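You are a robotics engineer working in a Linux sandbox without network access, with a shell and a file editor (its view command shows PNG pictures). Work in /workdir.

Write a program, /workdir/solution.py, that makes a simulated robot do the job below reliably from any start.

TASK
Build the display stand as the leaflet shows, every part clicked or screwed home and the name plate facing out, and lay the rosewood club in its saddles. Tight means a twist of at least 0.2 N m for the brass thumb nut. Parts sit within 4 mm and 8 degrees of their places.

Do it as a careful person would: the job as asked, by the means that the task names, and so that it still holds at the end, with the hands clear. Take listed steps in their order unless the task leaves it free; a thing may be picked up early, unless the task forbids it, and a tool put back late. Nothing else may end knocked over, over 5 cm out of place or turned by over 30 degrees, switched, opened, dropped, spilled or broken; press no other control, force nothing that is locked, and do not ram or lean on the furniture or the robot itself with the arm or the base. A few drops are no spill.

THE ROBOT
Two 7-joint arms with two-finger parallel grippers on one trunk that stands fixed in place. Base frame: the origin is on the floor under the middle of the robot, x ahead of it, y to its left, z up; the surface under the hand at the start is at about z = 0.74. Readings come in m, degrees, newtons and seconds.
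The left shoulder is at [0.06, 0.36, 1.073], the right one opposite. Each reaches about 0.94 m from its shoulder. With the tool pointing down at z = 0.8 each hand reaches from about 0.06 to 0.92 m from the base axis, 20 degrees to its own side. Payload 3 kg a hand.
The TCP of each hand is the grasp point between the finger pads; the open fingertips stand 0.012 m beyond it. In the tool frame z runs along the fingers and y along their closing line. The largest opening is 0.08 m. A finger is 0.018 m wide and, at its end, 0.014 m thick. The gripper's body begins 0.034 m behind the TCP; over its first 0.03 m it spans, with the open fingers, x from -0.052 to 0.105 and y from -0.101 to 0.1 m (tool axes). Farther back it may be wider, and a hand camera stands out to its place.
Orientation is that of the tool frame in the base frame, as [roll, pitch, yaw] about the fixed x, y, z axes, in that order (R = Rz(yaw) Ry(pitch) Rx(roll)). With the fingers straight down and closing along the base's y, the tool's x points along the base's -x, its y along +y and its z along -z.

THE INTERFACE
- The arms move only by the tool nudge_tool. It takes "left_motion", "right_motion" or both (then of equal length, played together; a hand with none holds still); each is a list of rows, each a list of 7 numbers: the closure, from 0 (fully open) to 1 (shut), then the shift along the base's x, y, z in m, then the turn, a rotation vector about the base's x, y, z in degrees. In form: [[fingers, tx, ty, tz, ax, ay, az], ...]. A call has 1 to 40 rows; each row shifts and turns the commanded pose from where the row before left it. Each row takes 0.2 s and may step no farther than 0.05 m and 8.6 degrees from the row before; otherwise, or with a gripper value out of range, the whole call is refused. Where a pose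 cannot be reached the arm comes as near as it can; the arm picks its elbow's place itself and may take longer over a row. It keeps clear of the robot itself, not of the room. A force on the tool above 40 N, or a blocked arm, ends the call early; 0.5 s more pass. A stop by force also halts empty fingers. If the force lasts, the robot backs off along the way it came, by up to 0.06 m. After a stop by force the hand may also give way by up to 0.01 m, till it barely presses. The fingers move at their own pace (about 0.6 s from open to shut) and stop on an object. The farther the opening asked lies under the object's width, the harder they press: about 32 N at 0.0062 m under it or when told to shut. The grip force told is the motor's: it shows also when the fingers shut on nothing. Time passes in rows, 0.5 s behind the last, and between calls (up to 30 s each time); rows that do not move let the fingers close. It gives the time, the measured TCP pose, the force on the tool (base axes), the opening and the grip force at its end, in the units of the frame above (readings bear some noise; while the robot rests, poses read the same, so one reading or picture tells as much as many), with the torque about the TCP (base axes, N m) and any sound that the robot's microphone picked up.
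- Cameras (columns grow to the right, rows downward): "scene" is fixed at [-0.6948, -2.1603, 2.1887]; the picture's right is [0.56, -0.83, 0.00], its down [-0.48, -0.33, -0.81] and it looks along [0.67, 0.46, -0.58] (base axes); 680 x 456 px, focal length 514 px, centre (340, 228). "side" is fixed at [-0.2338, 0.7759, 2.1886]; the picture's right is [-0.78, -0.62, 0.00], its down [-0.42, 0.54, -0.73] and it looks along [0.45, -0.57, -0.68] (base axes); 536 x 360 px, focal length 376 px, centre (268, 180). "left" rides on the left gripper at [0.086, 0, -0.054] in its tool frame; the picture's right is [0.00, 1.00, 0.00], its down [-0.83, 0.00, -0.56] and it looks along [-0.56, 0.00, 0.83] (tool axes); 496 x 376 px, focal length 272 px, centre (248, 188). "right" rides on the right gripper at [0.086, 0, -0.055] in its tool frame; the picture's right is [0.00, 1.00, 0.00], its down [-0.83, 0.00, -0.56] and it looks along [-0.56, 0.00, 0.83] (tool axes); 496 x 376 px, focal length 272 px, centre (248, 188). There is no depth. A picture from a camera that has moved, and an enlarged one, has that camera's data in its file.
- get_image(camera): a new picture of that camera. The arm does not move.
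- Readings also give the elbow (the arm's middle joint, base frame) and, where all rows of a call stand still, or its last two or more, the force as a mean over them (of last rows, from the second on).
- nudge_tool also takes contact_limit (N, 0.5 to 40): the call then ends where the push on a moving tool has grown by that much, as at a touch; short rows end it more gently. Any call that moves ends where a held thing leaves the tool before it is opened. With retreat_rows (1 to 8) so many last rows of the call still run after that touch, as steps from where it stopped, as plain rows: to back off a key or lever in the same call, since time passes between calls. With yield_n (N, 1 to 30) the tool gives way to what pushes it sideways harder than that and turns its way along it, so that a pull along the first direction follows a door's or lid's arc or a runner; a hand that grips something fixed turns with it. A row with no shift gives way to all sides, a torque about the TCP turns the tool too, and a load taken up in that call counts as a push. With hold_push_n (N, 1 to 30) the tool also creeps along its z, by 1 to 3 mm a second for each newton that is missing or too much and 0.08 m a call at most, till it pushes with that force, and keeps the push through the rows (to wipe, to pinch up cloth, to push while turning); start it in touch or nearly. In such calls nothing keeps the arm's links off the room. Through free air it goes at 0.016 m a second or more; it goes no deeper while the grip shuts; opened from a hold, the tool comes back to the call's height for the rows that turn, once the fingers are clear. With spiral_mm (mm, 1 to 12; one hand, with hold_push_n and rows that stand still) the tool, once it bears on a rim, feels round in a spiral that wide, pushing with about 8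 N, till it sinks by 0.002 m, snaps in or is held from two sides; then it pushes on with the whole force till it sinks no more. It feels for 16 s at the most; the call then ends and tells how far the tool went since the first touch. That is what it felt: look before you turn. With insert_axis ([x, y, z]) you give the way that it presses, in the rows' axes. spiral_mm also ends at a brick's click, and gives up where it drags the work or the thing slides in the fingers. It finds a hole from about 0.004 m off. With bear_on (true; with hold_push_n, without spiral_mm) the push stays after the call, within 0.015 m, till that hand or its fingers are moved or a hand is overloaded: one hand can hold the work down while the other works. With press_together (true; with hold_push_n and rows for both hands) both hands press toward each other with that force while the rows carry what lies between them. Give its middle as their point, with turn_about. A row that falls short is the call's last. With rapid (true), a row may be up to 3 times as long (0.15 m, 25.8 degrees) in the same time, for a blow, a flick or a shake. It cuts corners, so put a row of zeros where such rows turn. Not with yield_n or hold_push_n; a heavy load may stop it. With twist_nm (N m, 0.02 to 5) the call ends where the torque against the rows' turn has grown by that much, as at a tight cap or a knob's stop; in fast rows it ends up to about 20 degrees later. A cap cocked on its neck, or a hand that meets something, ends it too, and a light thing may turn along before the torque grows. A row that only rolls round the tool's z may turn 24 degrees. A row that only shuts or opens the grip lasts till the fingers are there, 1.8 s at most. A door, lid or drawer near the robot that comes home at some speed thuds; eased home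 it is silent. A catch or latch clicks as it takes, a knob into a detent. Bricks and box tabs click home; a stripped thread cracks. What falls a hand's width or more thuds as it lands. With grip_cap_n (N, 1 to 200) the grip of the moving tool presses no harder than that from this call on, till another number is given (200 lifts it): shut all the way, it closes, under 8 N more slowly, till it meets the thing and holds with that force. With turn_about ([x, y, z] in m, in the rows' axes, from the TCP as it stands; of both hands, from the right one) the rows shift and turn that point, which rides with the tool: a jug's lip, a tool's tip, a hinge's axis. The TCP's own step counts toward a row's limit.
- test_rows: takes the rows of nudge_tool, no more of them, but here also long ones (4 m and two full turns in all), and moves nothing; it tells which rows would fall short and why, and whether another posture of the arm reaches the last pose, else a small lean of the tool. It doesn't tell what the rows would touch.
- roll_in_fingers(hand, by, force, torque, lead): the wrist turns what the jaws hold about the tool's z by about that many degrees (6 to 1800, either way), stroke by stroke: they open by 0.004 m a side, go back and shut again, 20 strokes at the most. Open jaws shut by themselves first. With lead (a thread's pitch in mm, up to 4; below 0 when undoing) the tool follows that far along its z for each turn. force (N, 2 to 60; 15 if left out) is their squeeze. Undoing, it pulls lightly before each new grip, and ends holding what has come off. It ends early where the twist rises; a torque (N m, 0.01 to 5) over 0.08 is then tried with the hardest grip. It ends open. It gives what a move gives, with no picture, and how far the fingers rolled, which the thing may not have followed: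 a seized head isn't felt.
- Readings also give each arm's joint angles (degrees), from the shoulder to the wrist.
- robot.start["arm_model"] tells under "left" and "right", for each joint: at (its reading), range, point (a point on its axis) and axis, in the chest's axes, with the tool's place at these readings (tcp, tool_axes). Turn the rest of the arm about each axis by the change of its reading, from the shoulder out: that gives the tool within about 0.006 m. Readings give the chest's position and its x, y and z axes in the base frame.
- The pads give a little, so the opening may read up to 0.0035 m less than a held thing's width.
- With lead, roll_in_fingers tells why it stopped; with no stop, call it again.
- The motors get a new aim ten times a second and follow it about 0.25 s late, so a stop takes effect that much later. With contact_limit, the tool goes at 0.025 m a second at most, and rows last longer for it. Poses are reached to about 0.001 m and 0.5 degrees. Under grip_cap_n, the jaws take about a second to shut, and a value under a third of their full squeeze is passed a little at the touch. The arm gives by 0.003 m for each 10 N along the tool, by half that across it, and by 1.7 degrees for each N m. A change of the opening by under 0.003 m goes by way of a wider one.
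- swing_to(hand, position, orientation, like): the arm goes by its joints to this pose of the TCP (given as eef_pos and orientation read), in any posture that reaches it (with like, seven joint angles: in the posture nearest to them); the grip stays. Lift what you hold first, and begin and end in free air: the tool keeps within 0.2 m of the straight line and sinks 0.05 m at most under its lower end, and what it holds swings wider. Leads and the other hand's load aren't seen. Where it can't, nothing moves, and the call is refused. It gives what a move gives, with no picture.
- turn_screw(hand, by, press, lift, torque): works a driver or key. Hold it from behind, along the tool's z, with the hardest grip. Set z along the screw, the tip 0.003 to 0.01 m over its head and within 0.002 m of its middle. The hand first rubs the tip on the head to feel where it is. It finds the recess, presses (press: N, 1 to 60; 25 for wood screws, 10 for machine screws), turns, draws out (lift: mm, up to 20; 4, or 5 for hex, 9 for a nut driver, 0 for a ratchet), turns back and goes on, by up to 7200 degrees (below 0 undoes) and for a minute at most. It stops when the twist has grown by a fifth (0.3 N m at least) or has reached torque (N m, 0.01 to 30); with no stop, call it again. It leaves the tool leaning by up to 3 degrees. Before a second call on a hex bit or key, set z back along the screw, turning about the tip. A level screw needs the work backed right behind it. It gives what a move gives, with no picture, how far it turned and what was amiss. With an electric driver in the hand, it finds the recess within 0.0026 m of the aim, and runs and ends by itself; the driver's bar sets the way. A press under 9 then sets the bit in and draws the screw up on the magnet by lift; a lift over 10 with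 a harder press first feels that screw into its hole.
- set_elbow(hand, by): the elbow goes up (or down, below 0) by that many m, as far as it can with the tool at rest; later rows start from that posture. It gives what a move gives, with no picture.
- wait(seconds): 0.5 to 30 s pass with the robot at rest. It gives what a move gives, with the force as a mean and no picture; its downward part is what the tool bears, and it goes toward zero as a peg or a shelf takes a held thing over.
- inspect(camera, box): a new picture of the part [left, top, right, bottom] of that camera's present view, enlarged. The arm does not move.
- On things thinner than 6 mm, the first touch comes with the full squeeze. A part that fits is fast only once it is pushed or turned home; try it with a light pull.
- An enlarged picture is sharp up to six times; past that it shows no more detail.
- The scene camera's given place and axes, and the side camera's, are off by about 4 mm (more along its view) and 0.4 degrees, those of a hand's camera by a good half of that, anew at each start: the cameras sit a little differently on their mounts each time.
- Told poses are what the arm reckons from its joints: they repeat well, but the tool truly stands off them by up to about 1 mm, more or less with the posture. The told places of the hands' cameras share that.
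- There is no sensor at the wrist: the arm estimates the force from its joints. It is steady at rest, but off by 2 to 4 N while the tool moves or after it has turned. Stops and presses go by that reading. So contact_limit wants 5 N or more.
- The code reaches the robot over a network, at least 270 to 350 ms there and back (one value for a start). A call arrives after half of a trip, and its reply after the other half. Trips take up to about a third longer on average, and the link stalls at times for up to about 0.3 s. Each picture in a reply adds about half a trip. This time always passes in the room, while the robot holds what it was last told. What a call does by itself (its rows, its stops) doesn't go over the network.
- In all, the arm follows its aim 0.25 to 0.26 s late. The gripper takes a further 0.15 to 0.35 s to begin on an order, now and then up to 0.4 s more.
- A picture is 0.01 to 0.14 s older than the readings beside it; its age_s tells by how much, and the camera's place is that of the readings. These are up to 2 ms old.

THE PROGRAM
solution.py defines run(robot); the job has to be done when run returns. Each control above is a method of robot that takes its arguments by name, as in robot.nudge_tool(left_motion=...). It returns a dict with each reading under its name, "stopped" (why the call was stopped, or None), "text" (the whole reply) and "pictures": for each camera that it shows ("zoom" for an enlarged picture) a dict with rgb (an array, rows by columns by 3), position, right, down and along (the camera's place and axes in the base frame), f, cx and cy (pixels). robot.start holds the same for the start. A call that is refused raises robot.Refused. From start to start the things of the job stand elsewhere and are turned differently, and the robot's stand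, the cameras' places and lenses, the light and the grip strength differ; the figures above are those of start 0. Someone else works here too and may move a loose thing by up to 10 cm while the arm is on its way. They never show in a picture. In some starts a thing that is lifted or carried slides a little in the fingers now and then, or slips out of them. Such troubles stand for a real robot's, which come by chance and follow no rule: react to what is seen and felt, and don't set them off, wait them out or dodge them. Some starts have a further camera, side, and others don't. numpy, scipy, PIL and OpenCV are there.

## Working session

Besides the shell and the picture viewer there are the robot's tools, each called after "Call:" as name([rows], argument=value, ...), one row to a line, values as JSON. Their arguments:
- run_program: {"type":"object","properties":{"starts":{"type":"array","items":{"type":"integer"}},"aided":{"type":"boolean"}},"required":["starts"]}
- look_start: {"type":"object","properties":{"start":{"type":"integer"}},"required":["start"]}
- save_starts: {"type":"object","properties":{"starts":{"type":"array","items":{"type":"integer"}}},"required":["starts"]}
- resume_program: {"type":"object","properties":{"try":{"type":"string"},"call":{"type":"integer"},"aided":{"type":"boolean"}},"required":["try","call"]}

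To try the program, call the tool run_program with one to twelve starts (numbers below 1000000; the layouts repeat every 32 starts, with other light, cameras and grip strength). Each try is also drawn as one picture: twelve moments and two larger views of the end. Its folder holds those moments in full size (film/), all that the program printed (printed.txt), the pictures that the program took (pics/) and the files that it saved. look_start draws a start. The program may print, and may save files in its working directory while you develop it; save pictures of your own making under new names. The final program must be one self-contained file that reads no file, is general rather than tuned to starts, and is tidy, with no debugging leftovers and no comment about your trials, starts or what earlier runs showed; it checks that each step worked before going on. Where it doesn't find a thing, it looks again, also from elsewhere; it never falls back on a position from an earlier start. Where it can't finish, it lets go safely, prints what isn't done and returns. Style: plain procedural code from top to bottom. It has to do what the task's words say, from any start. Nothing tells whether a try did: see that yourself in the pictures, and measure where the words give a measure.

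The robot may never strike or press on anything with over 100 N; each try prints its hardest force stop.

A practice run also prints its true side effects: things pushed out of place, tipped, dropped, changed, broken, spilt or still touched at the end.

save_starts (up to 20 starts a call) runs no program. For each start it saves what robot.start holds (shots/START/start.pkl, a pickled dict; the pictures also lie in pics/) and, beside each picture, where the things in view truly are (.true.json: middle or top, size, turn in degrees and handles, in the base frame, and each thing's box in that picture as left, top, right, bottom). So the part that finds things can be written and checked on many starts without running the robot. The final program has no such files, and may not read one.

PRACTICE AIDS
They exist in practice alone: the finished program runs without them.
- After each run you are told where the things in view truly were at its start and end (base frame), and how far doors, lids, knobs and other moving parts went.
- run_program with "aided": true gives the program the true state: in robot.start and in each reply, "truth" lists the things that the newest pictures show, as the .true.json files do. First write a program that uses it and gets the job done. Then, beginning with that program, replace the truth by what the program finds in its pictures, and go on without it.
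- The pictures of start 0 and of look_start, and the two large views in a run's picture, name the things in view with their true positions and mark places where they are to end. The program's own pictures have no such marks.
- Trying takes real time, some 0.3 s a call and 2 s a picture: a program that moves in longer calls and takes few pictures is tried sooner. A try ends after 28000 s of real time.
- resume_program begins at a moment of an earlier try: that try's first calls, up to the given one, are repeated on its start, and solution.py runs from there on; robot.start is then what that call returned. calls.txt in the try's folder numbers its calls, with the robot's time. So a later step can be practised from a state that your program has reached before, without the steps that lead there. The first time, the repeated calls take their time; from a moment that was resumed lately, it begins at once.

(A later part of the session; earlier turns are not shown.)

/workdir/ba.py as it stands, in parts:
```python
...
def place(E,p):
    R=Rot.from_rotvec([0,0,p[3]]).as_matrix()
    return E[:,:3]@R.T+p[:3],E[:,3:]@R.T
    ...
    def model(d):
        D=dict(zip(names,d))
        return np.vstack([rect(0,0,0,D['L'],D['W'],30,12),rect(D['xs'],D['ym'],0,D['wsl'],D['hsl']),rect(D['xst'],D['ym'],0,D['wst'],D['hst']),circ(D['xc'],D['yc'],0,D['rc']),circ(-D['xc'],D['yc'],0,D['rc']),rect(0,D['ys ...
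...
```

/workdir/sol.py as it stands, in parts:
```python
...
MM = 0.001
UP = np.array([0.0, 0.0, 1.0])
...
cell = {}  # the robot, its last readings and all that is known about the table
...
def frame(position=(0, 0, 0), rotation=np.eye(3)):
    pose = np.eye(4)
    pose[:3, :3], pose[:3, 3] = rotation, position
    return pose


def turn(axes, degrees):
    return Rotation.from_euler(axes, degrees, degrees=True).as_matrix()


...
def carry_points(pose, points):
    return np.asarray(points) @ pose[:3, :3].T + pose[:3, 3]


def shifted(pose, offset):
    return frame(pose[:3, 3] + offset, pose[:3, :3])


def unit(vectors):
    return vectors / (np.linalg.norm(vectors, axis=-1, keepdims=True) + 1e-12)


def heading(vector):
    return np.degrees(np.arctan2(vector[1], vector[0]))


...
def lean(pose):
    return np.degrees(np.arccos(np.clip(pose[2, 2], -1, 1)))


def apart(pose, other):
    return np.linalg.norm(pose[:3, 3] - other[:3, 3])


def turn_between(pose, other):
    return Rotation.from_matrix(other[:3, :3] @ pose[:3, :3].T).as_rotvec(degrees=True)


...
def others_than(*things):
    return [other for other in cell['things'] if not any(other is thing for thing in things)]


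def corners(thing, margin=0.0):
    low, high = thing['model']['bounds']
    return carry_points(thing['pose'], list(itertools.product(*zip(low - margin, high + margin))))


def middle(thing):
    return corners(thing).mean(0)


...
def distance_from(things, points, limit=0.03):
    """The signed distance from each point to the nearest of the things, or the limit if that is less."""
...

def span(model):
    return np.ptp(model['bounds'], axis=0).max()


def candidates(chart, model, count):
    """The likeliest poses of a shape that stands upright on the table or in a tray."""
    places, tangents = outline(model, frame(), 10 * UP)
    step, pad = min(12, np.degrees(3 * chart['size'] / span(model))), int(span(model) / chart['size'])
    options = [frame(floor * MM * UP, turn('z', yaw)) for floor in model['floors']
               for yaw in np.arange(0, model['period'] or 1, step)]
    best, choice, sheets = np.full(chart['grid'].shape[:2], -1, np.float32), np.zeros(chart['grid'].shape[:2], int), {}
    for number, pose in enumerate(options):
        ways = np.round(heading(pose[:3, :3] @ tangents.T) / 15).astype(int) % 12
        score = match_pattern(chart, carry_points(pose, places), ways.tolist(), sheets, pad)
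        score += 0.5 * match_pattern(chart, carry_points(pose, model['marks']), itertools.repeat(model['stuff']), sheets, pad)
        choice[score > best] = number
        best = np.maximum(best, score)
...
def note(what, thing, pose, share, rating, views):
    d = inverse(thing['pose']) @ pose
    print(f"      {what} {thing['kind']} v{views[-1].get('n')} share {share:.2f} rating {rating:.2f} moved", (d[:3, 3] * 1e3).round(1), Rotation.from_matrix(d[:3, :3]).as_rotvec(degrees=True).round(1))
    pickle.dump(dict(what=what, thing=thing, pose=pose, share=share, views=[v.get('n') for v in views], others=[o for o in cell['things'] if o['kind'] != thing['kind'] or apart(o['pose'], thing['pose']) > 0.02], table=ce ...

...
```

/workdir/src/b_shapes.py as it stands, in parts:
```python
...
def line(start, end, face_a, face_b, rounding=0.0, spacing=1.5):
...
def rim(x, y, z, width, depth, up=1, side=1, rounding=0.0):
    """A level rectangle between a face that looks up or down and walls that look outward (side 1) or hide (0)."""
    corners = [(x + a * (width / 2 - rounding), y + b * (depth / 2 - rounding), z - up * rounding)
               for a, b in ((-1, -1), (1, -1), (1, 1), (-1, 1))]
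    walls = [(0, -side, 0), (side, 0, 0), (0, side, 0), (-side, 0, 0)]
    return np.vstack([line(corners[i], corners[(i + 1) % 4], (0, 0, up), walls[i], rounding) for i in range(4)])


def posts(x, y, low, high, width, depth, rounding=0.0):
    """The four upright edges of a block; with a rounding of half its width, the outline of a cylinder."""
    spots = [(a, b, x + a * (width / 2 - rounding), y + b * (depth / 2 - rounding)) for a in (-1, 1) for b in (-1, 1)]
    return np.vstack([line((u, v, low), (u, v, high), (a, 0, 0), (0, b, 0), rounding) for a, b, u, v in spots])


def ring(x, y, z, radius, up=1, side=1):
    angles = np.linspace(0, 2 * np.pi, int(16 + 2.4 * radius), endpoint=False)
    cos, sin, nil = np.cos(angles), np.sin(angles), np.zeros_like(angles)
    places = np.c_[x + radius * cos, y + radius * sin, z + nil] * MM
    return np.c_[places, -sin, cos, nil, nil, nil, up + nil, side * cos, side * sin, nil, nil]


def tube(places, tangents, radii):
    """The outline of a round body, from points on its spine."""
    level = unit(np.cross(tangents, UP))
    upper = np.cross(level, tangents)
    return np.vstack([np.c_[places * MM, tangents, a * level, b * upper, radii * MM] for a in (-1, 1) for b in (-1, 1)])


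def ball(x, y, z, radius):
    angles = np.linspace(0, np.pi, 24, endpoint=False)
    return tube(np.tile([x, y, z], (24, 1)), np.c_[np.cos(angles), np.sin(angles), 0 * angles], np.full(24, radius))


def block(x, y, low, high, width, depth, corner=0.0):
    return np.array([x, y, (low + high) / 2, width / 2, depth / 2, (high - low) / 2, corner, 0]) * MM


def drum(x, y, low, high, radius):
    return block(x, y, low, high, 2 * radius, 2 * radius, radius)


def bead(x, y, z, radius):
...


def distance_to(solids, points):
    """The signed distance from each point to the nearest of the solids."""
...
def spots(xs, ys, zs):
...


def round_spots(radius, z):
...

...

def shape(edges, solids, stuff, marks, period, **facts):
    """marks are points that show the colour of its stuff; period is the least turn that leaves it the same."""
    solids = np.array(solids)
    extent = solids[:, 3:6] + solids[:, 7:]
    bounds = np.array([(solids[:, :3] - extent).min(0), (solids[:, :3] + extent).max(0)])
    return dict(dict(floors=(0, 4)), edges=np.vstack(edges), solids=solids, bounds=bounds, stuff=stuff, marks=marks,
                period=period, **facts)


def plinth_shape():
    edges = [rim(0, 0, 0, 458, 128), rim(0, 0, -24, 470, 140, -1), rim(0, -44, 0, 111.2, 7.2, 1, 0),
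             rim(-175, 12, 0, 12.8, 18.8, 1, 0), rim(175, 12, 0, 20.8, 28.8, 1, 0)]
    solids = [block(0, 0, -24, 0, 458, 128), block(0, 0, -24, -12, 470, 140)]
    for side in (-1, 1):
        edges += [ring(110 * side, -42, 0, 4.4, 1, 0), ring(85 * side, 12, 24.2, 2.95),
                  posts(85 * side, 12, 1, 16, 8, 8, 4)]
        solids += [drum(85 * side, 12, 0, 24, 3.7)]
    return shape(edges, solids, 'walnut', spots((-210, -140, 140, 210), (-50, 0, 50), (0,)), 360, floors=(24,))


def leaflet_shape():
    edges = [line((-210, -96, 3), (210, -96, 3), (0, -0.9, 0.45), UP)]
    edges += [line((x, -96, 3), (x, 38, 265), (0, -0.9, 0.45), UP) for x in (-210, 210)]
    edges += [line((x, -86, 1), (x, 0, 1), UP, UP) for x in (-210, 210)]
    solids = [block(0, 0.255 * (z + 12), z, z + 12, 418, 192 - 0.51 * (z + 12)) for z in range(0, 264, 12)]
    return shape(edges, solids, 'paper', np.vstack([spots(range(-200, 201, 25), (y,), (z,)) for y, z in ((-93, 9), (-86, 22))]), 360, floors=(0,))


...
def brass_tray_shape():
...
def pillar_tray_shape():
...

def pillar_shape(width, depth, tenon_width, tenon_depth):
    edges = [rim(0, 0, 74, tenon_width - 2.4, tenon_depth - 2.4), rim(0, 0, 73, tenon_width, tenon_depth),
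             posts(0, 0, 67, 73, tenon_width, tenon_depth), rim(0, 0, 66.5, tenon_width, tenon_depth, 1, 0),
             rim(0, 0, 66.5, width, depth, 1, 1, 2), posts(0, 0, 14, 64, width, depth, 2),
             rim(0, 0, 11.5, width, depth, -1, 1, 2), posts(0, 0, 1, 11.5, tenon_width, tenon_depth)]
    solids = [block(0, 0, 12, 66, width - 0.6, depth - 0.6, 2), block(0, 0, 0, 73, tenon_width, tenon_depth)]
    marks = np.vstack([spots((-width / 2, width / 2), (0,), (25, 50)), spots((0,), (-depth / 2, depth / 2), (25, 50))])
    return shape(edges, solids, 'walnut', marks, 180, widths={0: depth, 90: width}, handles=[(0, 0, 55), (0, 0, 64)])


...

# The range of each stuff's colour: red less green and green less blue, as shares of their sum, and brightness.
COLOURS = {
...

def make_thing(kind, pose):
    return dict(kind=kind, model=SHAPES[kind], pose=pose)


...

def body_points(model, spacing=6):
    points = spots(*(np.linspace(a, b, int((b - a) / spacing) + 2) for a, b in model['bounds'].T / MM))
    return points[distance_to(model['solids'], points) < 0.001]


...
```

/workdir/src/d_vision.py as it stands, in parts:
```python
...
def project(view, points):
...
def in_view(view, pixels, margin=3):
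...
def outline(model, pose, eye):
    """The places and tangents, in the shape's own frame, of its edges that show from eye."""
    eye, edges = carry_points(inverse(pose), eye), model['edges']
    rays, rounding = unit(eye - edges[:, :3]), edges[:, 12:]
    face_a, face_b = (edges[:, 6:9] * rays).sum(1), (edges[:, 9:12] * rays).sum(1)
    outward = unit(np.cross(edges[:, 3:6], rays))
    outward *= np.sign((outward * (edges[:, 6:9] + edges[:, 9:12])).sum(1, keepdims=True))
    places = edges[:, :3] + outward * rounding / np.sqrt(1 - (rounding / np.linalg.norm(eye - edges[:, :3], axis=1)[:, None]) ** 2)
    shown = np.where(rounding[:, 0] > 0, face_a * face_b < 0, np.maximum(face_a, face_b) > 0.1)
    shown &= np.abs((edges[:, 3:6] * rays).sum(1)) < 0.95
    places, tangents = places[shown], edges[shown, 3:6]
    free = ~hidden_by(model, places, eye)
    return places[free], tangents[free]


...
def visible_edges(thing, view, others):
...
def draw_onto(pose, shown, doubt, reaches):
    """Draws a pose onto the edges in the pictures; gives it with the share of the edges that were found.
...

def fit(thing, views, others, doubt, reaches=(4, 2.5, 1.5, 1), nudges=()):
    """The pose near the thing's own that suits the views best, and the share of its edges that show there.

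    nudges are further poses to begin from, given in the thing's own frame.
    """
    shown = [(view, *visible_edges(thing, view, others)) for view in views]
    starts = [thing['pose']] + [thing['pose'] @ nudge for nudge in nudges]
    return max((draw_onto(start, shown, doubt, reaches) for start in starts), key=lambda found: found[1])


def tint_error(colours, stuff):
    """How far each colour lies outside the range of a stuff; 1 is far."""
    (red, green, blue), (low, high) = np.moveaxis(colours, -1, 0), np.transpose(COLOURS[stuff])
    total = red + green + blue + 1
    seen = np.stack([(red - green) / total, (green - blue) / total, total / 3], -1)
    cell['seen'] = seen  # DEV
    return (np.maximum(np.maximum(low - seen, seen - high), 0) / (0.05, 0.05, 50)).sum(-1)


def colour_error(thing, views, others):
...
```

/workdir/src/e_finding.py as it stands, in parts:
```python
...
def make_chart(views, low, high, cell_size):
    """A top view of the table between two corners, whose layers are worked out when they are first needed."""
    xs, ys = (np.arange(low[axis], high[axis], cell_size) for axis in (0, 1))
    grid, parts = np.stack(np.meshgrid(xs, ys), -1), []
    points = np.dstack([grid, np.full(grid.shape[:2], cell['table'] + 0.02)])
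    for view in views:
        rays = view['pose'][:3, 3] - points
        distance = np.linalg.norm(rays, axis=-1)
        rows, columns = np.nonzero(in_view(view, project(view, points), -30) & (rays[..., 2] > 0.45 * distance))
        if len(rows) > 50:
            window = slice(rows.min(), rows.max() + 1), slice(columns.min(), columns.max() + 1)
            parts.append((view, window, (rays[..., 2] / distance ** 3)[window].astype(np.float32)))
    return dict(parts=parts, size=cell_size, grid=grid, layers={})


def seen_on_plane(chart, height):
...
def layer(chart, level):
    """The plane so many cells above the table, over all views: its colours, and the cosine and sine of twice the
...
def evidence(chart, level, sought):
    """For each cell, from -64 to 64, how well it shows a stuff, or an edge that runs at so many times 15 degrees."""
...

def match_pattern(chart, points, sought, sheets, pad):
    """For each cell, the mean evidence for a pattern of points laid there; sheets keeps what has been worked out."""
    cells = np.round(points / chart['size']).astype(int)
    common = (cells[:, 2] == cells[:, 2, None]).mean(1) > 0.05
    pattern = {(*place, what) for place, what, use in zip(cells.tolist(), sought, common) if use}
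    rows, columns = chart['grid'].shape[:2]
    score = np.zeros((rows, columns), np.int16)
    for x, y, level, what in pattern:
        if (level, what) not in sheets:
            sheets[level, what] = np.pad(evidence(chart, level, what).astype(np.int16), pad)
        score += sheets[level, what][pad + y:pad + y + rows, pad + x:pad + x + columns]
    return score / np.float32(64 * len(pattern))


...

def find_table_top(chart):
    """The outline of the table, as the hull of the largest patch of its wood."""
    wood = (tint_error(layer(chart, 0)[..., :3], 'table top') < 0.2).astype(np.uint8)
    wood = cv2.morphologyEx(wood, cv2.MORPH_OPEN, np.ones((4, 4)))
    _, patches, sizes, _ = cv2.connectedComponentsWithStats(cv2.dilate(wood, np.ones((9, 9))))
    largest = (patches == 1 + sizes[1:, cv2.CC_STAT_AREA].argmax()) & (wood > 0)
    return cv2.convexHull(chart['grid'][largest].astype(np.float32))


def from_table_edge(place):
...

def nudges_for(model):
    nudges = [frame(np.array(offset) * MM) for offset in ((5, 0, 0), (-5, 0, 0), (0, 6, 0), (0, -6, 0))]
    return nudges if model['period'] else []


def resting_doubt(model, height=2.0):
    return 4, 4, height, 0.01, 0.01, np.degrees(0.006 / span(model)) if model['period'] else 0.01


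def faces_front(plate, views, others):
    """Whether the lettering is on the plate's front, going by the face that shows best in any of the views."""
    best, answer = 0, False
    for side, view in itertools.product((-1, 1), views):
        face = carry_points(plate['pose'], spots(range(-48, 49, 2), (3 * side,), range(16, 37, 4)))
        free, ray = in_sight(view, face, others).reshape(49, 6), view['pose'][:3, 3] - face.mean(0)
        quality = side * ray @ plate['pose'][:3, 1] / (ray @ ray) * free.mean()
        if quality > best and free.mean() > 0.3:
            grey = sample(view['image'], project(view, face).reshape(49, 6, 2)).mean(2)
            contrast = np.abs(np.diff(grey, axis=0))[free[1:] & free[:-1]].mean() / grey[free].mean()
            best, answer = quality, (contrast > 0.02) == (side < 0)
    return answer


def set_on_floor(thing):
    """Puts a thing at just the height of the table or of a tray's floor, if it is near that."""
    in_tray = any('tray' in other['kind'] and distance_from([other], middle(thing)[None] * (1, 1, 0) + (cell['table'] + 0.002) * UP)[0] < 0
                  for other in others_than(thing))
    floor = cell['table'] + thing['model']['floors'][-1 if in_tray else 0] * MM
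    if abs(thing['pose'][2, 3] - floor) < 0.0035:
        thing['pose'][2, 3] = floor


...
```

View /workdir/m.png

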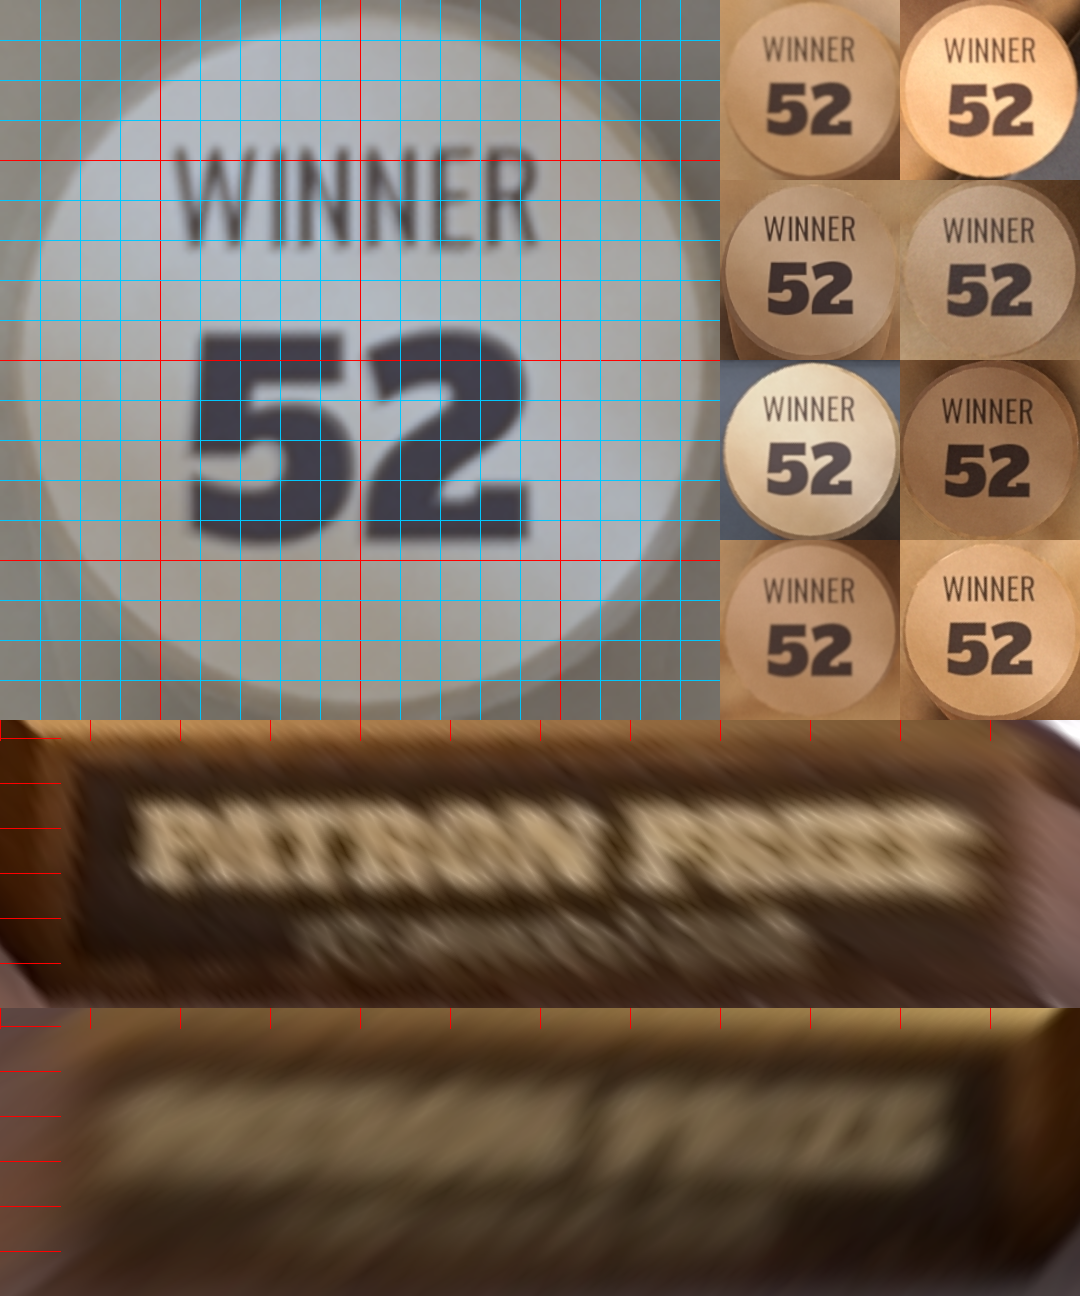

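```bash
cd /workdir && cp -r src src_v2 && python - <<'E'
import re
p='src/b_shapes.py'; s=open(p).read()
a=s.index("def shape(edges"); b=s.index("def plinth_shape")
s=s[:a]+'''def shape(edges, solids, stuff, marks, period, **facts):
    """marks are points that show the colour of its stuff; period is the least turn that leaves it the same.

    Further facts: floors are the heights above the table at which it may stand; widths tell how thick it is for each
    yaw of the hand; handles are where it is held when upright, and waists where it is held as it lies; steady is the
    lean from which it falls back on its foot; a lathe part is round; one that clicks does so when it is home.
    """
    solids = np.array(solids)
    extent = solids[:, 3:6] + solids[:, 7:]
    bounds = np.array([(solids[:, :3] - extent).min(0), (solids[:, :3] + extent).max(0)])
    return dict(dict(floors=(0, 4), steady=0, lathe=False, clicks=False), edges=np.vstack(edges), solids=solids,
                bounds=bounds, stuff=stuff, marks=marks, period=period, **facts)


'''+s[b:]
s=s.replace("""    return shape(edges, solids, 'paper', np.vstack([spots(range(-200, 201, 25), (y,), (z,)) for y, z in ((-93, 9), (-86, 22))]), 360, floors=(0,))
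""","""    marks = np.vstack([spots(range(-200, 201, 25), (y,), (z,)) for y, z in ((-93, 9), (-86, 22))])
    return shape(edges, solids, 'paper', marks, 360, floors=(0,))
""")
a=s.index("def pillar_shape"); b=s.index("# The range of each stuff")
s=s[:a]+'''def panel_shape():
    edges = [rim(0, 0, 8, 230, 52), rim(0, 0, 0, 230, 52, -1), ring(0, 0, 8, 18.5, 1, 0),
             ring(-85, 0, 8, 4.4, 1, 0), ring(85, 0, 8, 4.4, 1, 0)]
    marks = spots((-105, -60, -35, 35, 60, 105), (-12, 12), (8,))
    return shape(edges, [block(0, 0, 0, 8, 230, 52)], 'red leather', marks, 180, floors=(0, 11), steady=20,
                 widths={0: 52}, handles=[(x, 0, 13.5) for x in (0, 35, -35)],
                 waists=[(x, 0, 4) for x in (0, 35, -35, 70, -70)])


def washer_shape():
    edges = cylinder(0, 8, 18) + [ring(0, 0, 9, 5, 1, 0), ring(0, 0, 0, 5, -1, 0)]
    return shape(edges, [drum(0, 0, 0, 8, 18), drum(0, 0, 0, 8.8, 6)], 'silver', round_spots(11, 8.7), 0, lathe=True,
                 steady=40, widths={0: 36}, handles=[(0, 0, 12.7)], waists=[(0, 0, 4)])


def nut_shape():
    edges = cylinder(0.25, 13.25, 13.5) + [ring(0, 0, 0, 4.05, -1, 0)]
    return shape(edges, [drum(0, 0, 0, 13, 13.3), drum(0, 0, 13, 16, 6)], 'brass', round_spots(8, 16), 0, lathe=True,
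                 steady=40, widths={0: 27}, handles=[(0, 0, 14)], waists=[(0, 0, 6.5)])


def token_shape():
    digits = [(-7.9, 1.35, -0.8, 1.35), (-7.9, 1.35, -8.5, -4.7), (-7, -8.9, -2.5, -8.9), (0.3, -9, 8.4, -9),
              (8.4, -9, 8.4, -6.2), (1.8, 1.2, 6.5, 1.3), (8.2, -0.8, 8.1, -2.8), (7.6, -3.8, 4.8, -6.1),
              (4.2, -2.6, 0.8, -6)]
    edges = cylinder(1, 21, 18) + [ring(0, 0, 22, 17), ring(0, 0, 0, 17, -1, 0)]
    edges += [line((a, b, 22), (c, d, 22), UP, UP, spacing=0.9) for a, b, c, d in digits]
    return shape(edges, [drum(0, 0, 1, 21, 18), drum(0, 0, 0, 22, 17)], 'pale wood', round_spots(15, 22), 360,
                 lathe=True, steady=30, widths=dict.fromkeys(range(0, 360, 20), 36), handles=[(0, 0, 21.5)],
                 waists=[(0, 0, 11)])


def plate_shape():
    field = [(-52, -3, 15), (52, -3, 15), (52, -3, 37), (-52, -3, 37)]
    edges = [rim(0, 0, 40, 110, 6), posts(0, 0, 1, 40, 110, 6), rim(0, 0, 0, 110, 6, -1)]
    edges += [line(field[i - 1], field[i], (0, -1, 0), (0, -1, 0), spacing=4) for i in range(4)]
    return shape(edges, [block(0, 0, 0, 40, 110, 6)], 'brass', spots(range(-50, 51, 10), (0,), (40,)), 360,
                 widths={0: 6, 180: 6}, handles=[(x, 0, z) for z in (34, 43) for x in (0, -35, 35)],
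                 waists=[(x, 0, 20) for x in (0, -25, 25, -47, 47)])


def concho_shape():
    edges = cylinder(10, 18.75, 14) + [ring(0, 0, 24, 4.65), posts(0, 0, 1, 9, 8, 8, 4), ring(0, 0, 1, 4, -1),
                                       ring(0, 0, 0, 3, -1, 0)]
    solids = [drum(0, 0, 0, 10, 3.6), drum(0, 0, 10, 18.75, 14), drum(0, 0, 18, 21, 9.5), bead(0, 0, 23, 4.2)]
    return shape(edges, solids, 'turquoise', round_spots(1.5, 27), 0, lathe=True, clicks=True, steady=40,
                 widths={0: 28}, handles=[(0, 0, 24)], waists=[(0, 0, 14.4)])


def pillar_shape(width, depth, tenon_width, tenon_depth):
    edges = [rim(0, 0, 74, tenon_width - 2.4, tenon_depth - 2.4), rim(0, 0, 73, tenon_width, tenon_depth),
             posts(0, 0, 67, 73, tenon_width, tenon_depth), rim(0, 0, 66.5, tenon_width, tenon_depth, 1, 0),
             rim(0, 0, 66.5, width, depth, 1, 1, 2), posts(0, 0, 14, 64, width, depth, 2),
             rim(0, 0, 11.5, width, depth, -1, 1, 2), posts(0, 0, 1, 11.5, tenon_width, tenon_depth),
             rim(0, 0, 0.5, tenon_width, tenon_depth, -1)]
    solids = [block(0, 0, 12, 66, width - 0.6, depth - 0.6, 2), block(0, 0, 0, 73, tenon_width, tenon_depth)]
    marks = np.vstack([spots((-width / 2, width / 2), (0,), (25, 50)), spots((0,), (-depth / 2, depth / 2), (25, 50))])
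    return shape(edges, solids, 'walnut', marks, 180, clicks=True, widths={0: depth, 90: width},
                 handles=[(0, 0, 55), (0, 0, 64)], waists=[(0, 0, z) for z in (39, 57, 21)])


def saddle_shape(width, depth, mortise_width, mortise_depth):
    edges = [rim(0, 0, 10, width, depth, 0), posts(0, 0, 0, 10, width, depth), rim(0, 0, 0, width, depth, -1),
             rim(0, 0, 14, width, depth, 1, 1, 1), rim(0, 0, 0, mortise_width, mortise_depth, -1, 0)]
    solids = [block(0, 0, 0, 13.5, width - 0.6, depth - 0.6)]
    for y in (3.5 - depth / 2, depth / 2 - 3.5):
        edges += [rim(0, y, 25, width, 7, 1, 1, 2), posts(0, y, 15, 23, width, 7, 2)]
        solids += [block(0, y, 13, 24.4, width - 0.6, 6.4)]
    marks = spots((-width / 4, width / 4), (-depth / 5, 0, depth / 5), (14,))
    widths = {0: depth, 90: width} if depth < 70 else {90: width}
    return shape(edges, solids, 'tan leather', marks, 180, clicks=True, steady=30, widths=widths,
                 handles=[(0, 0, 13), (0, 0, 17)], waists=[(0, 0, 7), (0, 0, 12)])


def club_shape():
    knots = np.array([[-238, 9, 13, 11.7], [-200, 9.2, 13.2, 10.7], [-150, 9.6, 13.4, 10.9], [-75, 11, 13.9, 11.6],
                      [0, 14.1, 14.5, 12.5], [60, 17.6, 15.2, 13.8], [110, 21.6, 16, 15.5], [150, 23, 18.1, 18.8],
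                      [185, 23.1, 21.2, 22], [210, 20.3, 25.7, 22.5]])
    spline, stations = CubicSpline(knots[:, 0], knots), np.linspace(-238, 205, 45)
    spine = spline(stations)
    edges = [tube(spine[:, :3], unit(spline(stations, 1)[:, :3]), spine[:, 3]), ball(217.5, -12.6, 34.3, 33.1)]
    solids = [bead(*point) for point in spine] + [bead(217.5, -12.6, 34.3, 33.1)]
    marks = (spine[:, :3] + spine[:, 3:] * UP)[::3] * MM
    return shape(edges, solids, 'rosewood', marks, 360, floors=(0,), steady=20, widths={0: 34, 180: 34},
                 handles=[(95, 20.4, 16)], waists=[(95, 20.4, 16)])


SHAPES = {
    'plinth': plinth_shape(), 'leaflet': leaflet_shape(),
    'brass tray': brass_tray_shape(), 'pillar tray': pillar_tray_shape(),
    'panel': panel_shape(), 'washer': washer_shape(), 'nut': nut_shape(), 'token': token_shape(),
    'plate': plate_shape(), 'concho': concho_shape(), 'club': club_shape(),
    'slim pillar': pillar_shape(24, 30, 12, 18), 'stout pillar': pillar_shape(32, 40, 20, 28),
    'small saddle': saddle_shape(30, 58, 12.8, 18.8), 'large saddle': saddle_shape(56, 96, 20.8, 28.8),
}

'''+s[b:]
s=s.replace('''def tube(places''','''def cylinder(low, high, radius):
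    return [ring(0, 0, high, radius), ring(0, 0, low, radius, -1),
            posts(0, 0, low, high, 2 * radius, 2 * radius, radius)]


def tube(places''')
s=s.replace('''def body_points(model, spacing=6):
    points = spots(*(np.linspace(a, b, int((b - a) / spacing) + 2) for a, b in model['bounds'].T / MM))
    return points[distance_to(model['solids'], points) < 0.001]
''','''def span(model):
    return np.ptp(model['bounds'], axis=0).max()


def body_points(model, spacing=6):
    points = spots(*(np.linspace(a, b, int((b - a) / spacing) + 2) for a, b in model['bounds'].T / MM))
    return points[distance_to(model['solids'], points) < 0.001]


def at_rest(model, rotation):
    """The pose in which the shape, so turned, has its middle over the origin and its lowest point at height 0."""
    solids, upward = model['solids'], rotation[2]
    reach = (np.abs(upward) * (solids[:, 3:6] - solids[:, 6:7] * (1, 1, 0))).sum(1)
    reach += solids[:, 6] * np.hypot(*upward[:2]) + solids[:, 7]
    return frame((*-(rotation @ model['bounds'].mean(0))[:2], (reach - solids[:, :3] @ upward).max()), rotation)
''')
s=s.replace('''def make_thing(kind, pose):''','''def make_thing(kind, pose):''')
open(p,'w').write(s)

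p='src/d_vision.py'; s=open(p).read()
s=s.replace('''    places = edges[:, :3] + outward * rounding / np.sqrt(1 - (rounding / np.linalg.norm(eye - edges[:, :3], axis=1)[:, None]) ** 2)
''','''    distance = np.linalg.norm(eye - edges[:, :3], axis=1, keepdims=True)
    places = edges[:, :3] + outward * rounding / np.sqrt(np.maximum(1 - (rounding / distance) ** 2, 0.1))
''')
a=s.index("def fit(thing"); b=s.index("def tint_error")
s=s[:a]+'''def fit(thing, views, others, doubt, reaches=(4, 2.5, 1.5, 1), nudges=()):
    """The pose near the thing's own that suits the views best, and the share of its edges that show there.

    nudges are further poses to begin from, given in the thing's own frame.
    """
    fits = []
    for nudge in [frame(), *nudges]:
        start = thing['pose'] @ nudge
        if not fits or np.linalg.norm(turn_between(thing['pose'], start)) > 10:
            shown = [(view, *visible_edges(dict(thing, pose=start), view, others)) for view in views]
        fits.append(draw_onto(start, shown, doubt, reaches))
    return max(fits, key=lambda found: found[1])


def edge_count(thing, views, others):
    return sum(len(visible_edges(thing, view, others)[0]) for view in views)


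'''+s[b:]
open(p,'w').write(s)
E
grep -c snap runs/013_start6[67]/log.txt; grep -A12 "STEP concho\|STEP s.*pillar\|STEP.*saddle" runs/013_start67/log.txt | grep "STEP\|snap\|lowered\|pressed" | cut -c1-200; grep -A22 "STEP club" runs/013_start67/log.txt | cut -c1-200
```

```text
runs/013_start66/log.txt:6
runs/013_start67/log.txt:6
STEP concho (110, -42, -10) 777.8
    #241 811.4 nudge r contac=6 [666.1 -76.7 779.3] F [ 0.2 -0.1  0.7] gap 26.7 | heard: snap stopped in row 9 (right hand): TOUCH
    lowered 0.8 [0.8 0.5 0.8]
    pressed [0.8 0.5 0.7]
STEP concho (-110, -42, -10) 816.8
    lowered 9.7 [0.1 0.8 9.7]
    #263 851.4 nudge r hold_p=8 spiral=3 insert=[ 0  0 -1] [653.5 142.4 780.3] F [-0.5 -0.4  1.1] gap 26.7 | the right tool went since the first touch: [0.0022, 0.0002, -0.0098] heard: snap stopped in
    pressed [ 2.4  1.3 -0.2]
STEP slim pillar (-175, 12, -11.5) 856.7
    lowered 12.1 [ 0.6 -0.4 12.1]
    #286 897.3 nudge l hold_p=8 spiral=3 insert=[ 0  0 -1] [702. 210. 809.] F [ 1.1 -0.3 -2.7] gap 29.5 | the left tool went since the first touch: [-0.0013, 0.0021, -0.0109] heard: snap stopped in ro
    pressed [-0.7  2.   1.1]
STEP stout pillar (175, 12, -11.5) 903.1
STEP small saddle (-175, 12, 55) 978.3
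    lowered 7.9 [0.5 0.8 7.9]
    #348 1019.1 nudge l hold_p=8 spiral=3 insert=[ 0  0 -1] [701.8 209.7 833.3] F [-0.6 -0.7  3. ] gap 57.7 | the left tool went since the first touch: [-0.0008, 0.0006, -0.0069] heard: snap stopped i
    pressed [-0.3  1.3  0.7]
STEP large saddle (175, 12, 55) 1024.5
STEP club (-23.5, 8.5, 68) 1102.3
  plan left final 0.2 [0.5572 0.0411 0.7402] [-90.   0.   8.] [0.7072 0.0592 0.8323] [-87.   0.   8.] [-39.1 -25.1   0.4 152.6  -0.1  52.4 -39. ]
      look club v125 share 0.80 rating 0.80 moved [ 0.7  0.8 -0.1] [ 0.   0.  -0.4]
      look club v126 share 0.75 rating 0.75 moved [-0.8  0.3 -0.1] [-0.  0. -0.]
      held club v127 share 0.72 rating 0.72 moved [-0.1  1.1  0.2] [0.  0.3 0.1]
      stand plinth v127 share 0.62 rating 0.62 moved [ 0.2  0.5 -0.7] [0.1 0.3 0. ]
      held club v129 share 0.81 rating 0.81 moved [-0.3  0.   0.2] [ 0.1 -0.8 -0.3]
      stand plinth v129 share 0.63 rating 0.63 moved [0.4 0.1 0.3] [-0.   0.1 -0.1]
    #407 1137.7 nudge l contac=6 [733.3 -37.4 853.8] F [ 0.6 -1.  -3.3] gap 33.5 | stopped in row 10 (left hand): TOUCH
    lowered 2.6 [ 0.4 -0.5  2.6]
    pressed [ 0.4 -0.5  2.6]
        truth rosewood club [0.708, 0.056, 0.866] yaw -86.0 tilt 0
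      stand plinth v130 share 0.67 rating 0.67 moved [ 0.4 -0.1 -0. ] [-0.  -0.1  0.1]
      seated club v131 share 0.61 rating 0.61 moved [-1.1  0.2  0.4] [0.6 0.  0.5]
The stand is built and the club is on it.
```

```bash
cd /workdir && python - <<'E'
p='src/d_vision.py'; s=open(p).read()
a=s.index("    fits = []\n    for nudge"); b=s.index("    return max(fits, key=lambda found: found[1])\n\n\ndef edge_count")
s=s[:a]+'''    def shown_at(pose):
        return [(view, *visible_edges(dict(thing, pose=pose), view, others)) for view in views]

    shown, fits = shown_at(thing['pose']), []
    for start in [thing['pose']] + [thing['pose'] @ nudge for nudge in nudges]:
        turned = np.linalg.norm(turn_between(thing['pose'], start)) > 10
        fits.append(draw_onto(start, shown_at(start) if turned else shown, doubt, reaches))
'''+s[b:]
open(p,'w').write(s)

p='src/e_finding.py'; s=open(p).read()
s=s.replace('''            window = slice(rows.min(), rows.max() + 1), slice(columns.min(), columns.max() + 1)
''','''            window = slice(rows.min(), rows.max() + 1), slice(columns.min(), columns.max() + 1)
            blur = 0.35 * cell_size * view['f'] / np.median(distance[window])
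            if blur > 1.5:
                view = dict(view, image=cv2.GaussianBlur(view['image'], (0, 0), blur))
''')
s=s.replace("return dict(parts=parts, size=cell_size, grid=grid, layers={})","return dict(parts=parts, size=cell_size, grid=grid, layers={}, sheets={})")
a=s.index("def match_pattern"); b=s.index("def find_table_top")
s=s[:a]+'''def match_pattern(chart, points, sought, pad):
    """For each cell, the mean evidence for a pattern of points laid there."""
    cells, sheets = np.round(points / chart['size']).astype(int), chart['sheets']
    rows, columns = chart['grid'].shape[:2]
    common = (cells[:, 2] == cells[:, 2, None]).mean(1) > (0.05 if rows * columns > 20000 else 0)
    pattern = {(*place, what) for place, what, use in zip(cells.tolist(), sought, common) if use}
    score = np.zeros((rows, columns), np.int16)
    for x, y, level, what in pattern:
        if (level, what, pad) not in sheets:
            sheets[level, what, pad] = np.pad(evidence(chart, level, what).astype(np.int16), pad)
        score += sheets[level, what, pad][pad + y:pad + y + rows, pad + x:pad + x + columns]
    return score / np.float32(64 * len(pattern))


def peaks(chart, merit, count, radius):
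    """The highest cells of a map over the chart that lie at least so many cells apart."""
    merit = merit.copy()
    for _ in range(count):
        peak = np.unravel_index(merit.argmax(), merit.shape)
        yield peak
        merit[np.linalg.norm(chart['grid'] - chart['grid'][peak], axis=-1) < radius * chart['size']] = -np.inf


def candidates(chart, model, count, rest, floors, colour=0.5):
    """The likeliest poses, with their scores, of a shape that lies as at rest, with any yaw, on one of the floors."""
    places, tangents = outline(model, rest, 10 * UP)
    step, pad = min(12, np.degrees(4 * chart['size'] / span(model))), int(span(model) / chart['size']) + 2
    options = [frame(floor * MM * UP, turn('z', yaw)) @ rest for floor in floors
               for yaw in np.arange(0, 360 if lean(rest) % 180 else model['period'] or 1, step)]
    best, choice = np.full(chart['grid'].shape[:2], -1, np.float32), np.zeros(chart['grid'].shape[:2], int)
    for number, pose in enumerate(options):
        ways = np.round(heading(pose[:3, :3] @ tangents.T) / 15).astype(int) % 12
        score = match_pattern(chart, carry_points(pose, places), ways.tolist(), pad)
        if colour:
            stuffs = itertools.repeat(model['stuff'])
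            score += colour * match_pattern(chart, carry_points(pose, model['marks']), stuffs, pad)
        choice[score > best] = number
        best = np.maximum(best, score)
    return [(shifted(options[choice[peak]], np.r_[chart['grid'][peak], cell['table']]), float(best[peak]))
            for peak in peaks(chart, best, count, 6)]


'''+s[b:]
a=s.index("def nudges_for"); b=s.index("def faces_front")
s=s[:a]+'''def nudges_for(model):
    """Further poses to begin a fit from: shifted ones for an angular shape, turned ones for a lettered round one."""
    if model['lathe']:
        return [frame(rotation=turn('z', spin)) for spin in range(30, model['period'], 30)]
    return [frame(np.array(offset) * MM) for offset in ((5, 0, 0), (-5, 0, 0), (0, 6, 0), (0, -6, 0))]


def spin_doubt(model):
    return np.degrees(0.006 / span(model)) if model['period'] else 0.01


'''+s[b:]
a=s.index("def set_on_floor")
s=s[:a]+'''def floors_at(place, others, radius):
    """The heights above the table, in mm, of the surfaces round a place; the widest ones come first."""
    across = np.linspace(-radius, radius, 7)
    columns = spots(across, across, np.arange(0.5, 100)) + (*place[:2], cell['table'])
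    filled = distance_from(others, columns, 0.002).reshape(49, 100) < 0
    heights, counts = np.unique((filled * np.arange(1, 101)).max(1), return_counts=True)
    return heights[np.argsort(-counts)]


def set_on_floor(thing):
    """Puts an upright thing at just the height of the table or of a tray's floor, if it is near that."""
    in_tray = floors_at(middle(thing), [other for other in others_than(thing) if 'tray' in other['kind']], 0)[0] > 0
    floor = cell['table'] + thing['model']['floors'][-1 if in_tray else 0] * MM
    if abs(thing['pose'][2, 3] - floor) < 0.0035:
        thing['pose'][2, 3] = floor


def appraise(thing, views, others):
    """Fits a likely upright thing to the nearest of the views, and rates how well it shows in them."""
    model, probes = thing['model'], np.vstack([middle(thing), corners(thing)])
    views = sorted((view for view in views if in_view(view, project(view, probes)).sum() > 1),
                   key=lambda view: np.linalg.norm(view['pose'][:3, 3] - probes[0]))[:5 if span(model) < 0.1 else 8]
    doubt, nudges = (4, 4, 2, 0.01, 0.01, spin_doubt(model)), [] if model['lathe'] else nudges_for(model)
    thing['pose'], share = fit(thing, views, others, doubt, (4, 2.5, 1.5), nudges)
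    backward = thing['kind'] == 'plate' and not faces_front(thing, views, others)
    return share - 0.3 * colour_error(thing, views, others) - 0.3 * backward


def overlaps(thing, others, share):
    """Whether over this share of a thing would lie within or under the others; trays only count among themselves."""
    inner = carry_points(thing['pose'], body_points(thing['model']))
    rivals = [other for other in others if ('tray' in other['kind']) == ('tray' in thing['kind'])]
    return any(np.mean(distance_from(rivals, inner + rise * UP) < -0.001) > share for rise in (0, 0.007))


def upright_things(chart, views, kind, count):
    """Things of a kind that may stand upright on the table, each with its rating."""
    model, rated = SHAPES[kind], []
    for pose, score in candidates(chart, model, count, frame(), model['floors']):
        for flip in (0, 180) if model['period'] == 360 else (0,):
            thing = make_thing(kind, pose @ frame(rotation=turn('z', flip)))
            rated.append((appraise(thing, views, cell['things']) + 0.3 * score, thing))
            thing['note'] = (round(score, 2), round(rated[-1][0], 2), cell.get('seen'))  # DEV
    cell['rated'] = cell.get('rated', []) + rated  # DEV
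    return [(rating, thing) for rating, thing in rated if from_table_edge(middle(thing)) > 0]


def cell_size_for(kind):
    return 0.004 if span(SHAPES[kind]) > 0.15 else 0.002


def table_chart(views, cell_size):
    outline_points = cell['table top'][:, 0]
    return make_chart(views, outline_points.min(0) - 0.02, outline_points.max(0) + 0.02, cell_size)


def search(views, wanted):
    """Looks all over the table for the kinds listed, large ones first, and takes in the things that it finds."""
    found = []
    for size in 0.004, 0.002:
        kinds = [kind for kind in dict.fromkeys(wanted) if cell_size_for(kind) == size]
        chart = table_chart(views, size) if kinds else None
        rated = [entry for kind in kinds for entry in upright_things(chart, views, kind, 5 + 2 * wanted.count(kind))]
        for rating, thing in sorted(rated, key=lambda entry: -entry[0]):
            lacking = wanted.count(thing['kind']) > sum(other['kind'] == thing['kind'] for other in found)
            if rating > 0.4 and lacking and not overlaps(thing, cell['things'], 0.12):
                found.append(thing)
                cell['things'].append(thing)
    return found


def leanings(model):
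    """Rotations that, with any yaw after them, give all the ways in which a shape may come to lie."""
    if model['lathe']:
        return [turn('x', roll) for roll in range(0, 181, 15)]
    if span(model) < 0.1:
        tipped = itertools.product(range(0, 180, 30), np.arange(22.5, 180, 22.5))
        return [turn('zx', angles) for angles in [(0, 0), (0, 180), *tipped]]
    rolls = np.arange(-45, 46, 22.5) if model['stuff'] == 'red leather' else np.arange(0, 360, 22.5)
    return [turn('xy', angles) for angles in itertools.product(rolls, np.degrees(np.arange(-2, 3) * 0.012 / span(model)))]


def refined(kind, pose, views):
    """Fits a part that may lean to close views; gives its merit, the share of its edges that show, and the part."""
    part, others, model = make_thing(kind, pose), cell['things'], SHAPES[kind]
    tilt = np.degrees(0.006 / span(model))
    for doubt, reaches, nudges in ((4, 4, 4, 8, tilt, spin_doubt(model)), (4, 3, 2), ()), (
            (2, 2, 2, 4, tilt / 2, spin_doubt(model)), (2.5, 1.5, 1, 0.7), nudges_for(model) if model['lathe'] else ()):
        part['pose'], share = fit(part, views, others, doubt, reaches, nudges)
    sunk = part['pose'][2, 3] - at_rest(model, part['pose'][:3, :3])[2, 3] < cell['table'] - 0.002
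    count = edge_count(part, views, others)
    if sunk or count < 25 * len(views) or overlaps(part, others, 0.45):
        share = 0
    return (share - 0.3) * count, share, part


def recognise(kind, views, place, guess=None):
    """The part of this kind that close views show near a place, however it lies; None if they show none."""
    model, fits = SHAPES[kind], [] if guess is None else [refined(kind, guess, views)]
    if not fits or fits[0][1] < 0.6:
        half = span(model) * 0.6 + 0.03
        chart = make_chart(views, place[:2] - half, place[:2] + half, cell_size_for(kind))
        floors = floors_at(place, cell['things'], 25)[:3]
        rough = [candidates(chart, model, 1, at_rest(model, rotation), [floor], colour=0)[0]
                 for rotation in leanings(model) for floor in floors]
        fits += [refined(kind, pose, views) for pose, _ in sorted(rough, key=lambda entry: -entry[1])[:20]]
    merit, share, part = max(fits, key=lambda entry: entry[0])
    cell['fits'] = fits  # DEV
    note('recognise', make_thing(kind, part['pose'] if guess is None else guess), part['pose'], share, merit, views)  # DEV
    return part if share > 0.45 else None


def without_known_things(view):
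    """The view with the parts that are known, loose or mounted, masked out."""
    clear = view['clear'].astype(np.uint8)
    mounted = [make_thing(kind, cell['stand']['pose'] @ frame(np.array(foot) * MM)) for kind, foot, _ in cell['done']]
    for thing in mounted + [thing for thing in cell['things'] if 'widths' in thing['model']]:
        if thing['kind'] not in ('panel', 'club'):
            pixels = project(view, corners(thing, 0.001)).clip(-5000, 5000)
            cv2.fillConvexPoly(clear, cv2.convexHull(pixels.astype(np.int32)), 0)
    return dict(view, clear=clear > 0)


def changed_places(before, after, count):
    """The places at which the later views show the most edges that the earlier ones don't."""
    charts = [table_chart([without_known_things(view) for view in views], 0.002) for views in (before, after)]
    fresh = 0
    for level in 2, 5, 8, 16:
        old, new = (np.linalg.norm(layer(chart, level)[..., 3:], axis=-1) for chart in charts)
        fresh = np.maximum(fresh, cv2.GaussianBlur(np.maximum(new - cv2.dilate(old, np.ones((3, 3))), 0), (0, 0), 6))
    cell['fresh'] = fresh  # DEV
    on_table = cv2.fillConvexPoly(0 * fresh, ((cell['table top'] - charts[0]['grid'][0, 0]) / 0.002).astype(np.int32), 1)
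    return [np.r_[charts[0]['grid'][peak], cell['table']] for peak in peaks(charts[0], fresh * on_table, count, 22)]
'''
open(p,'w').write(s)
E
```

```text
(no output)
```

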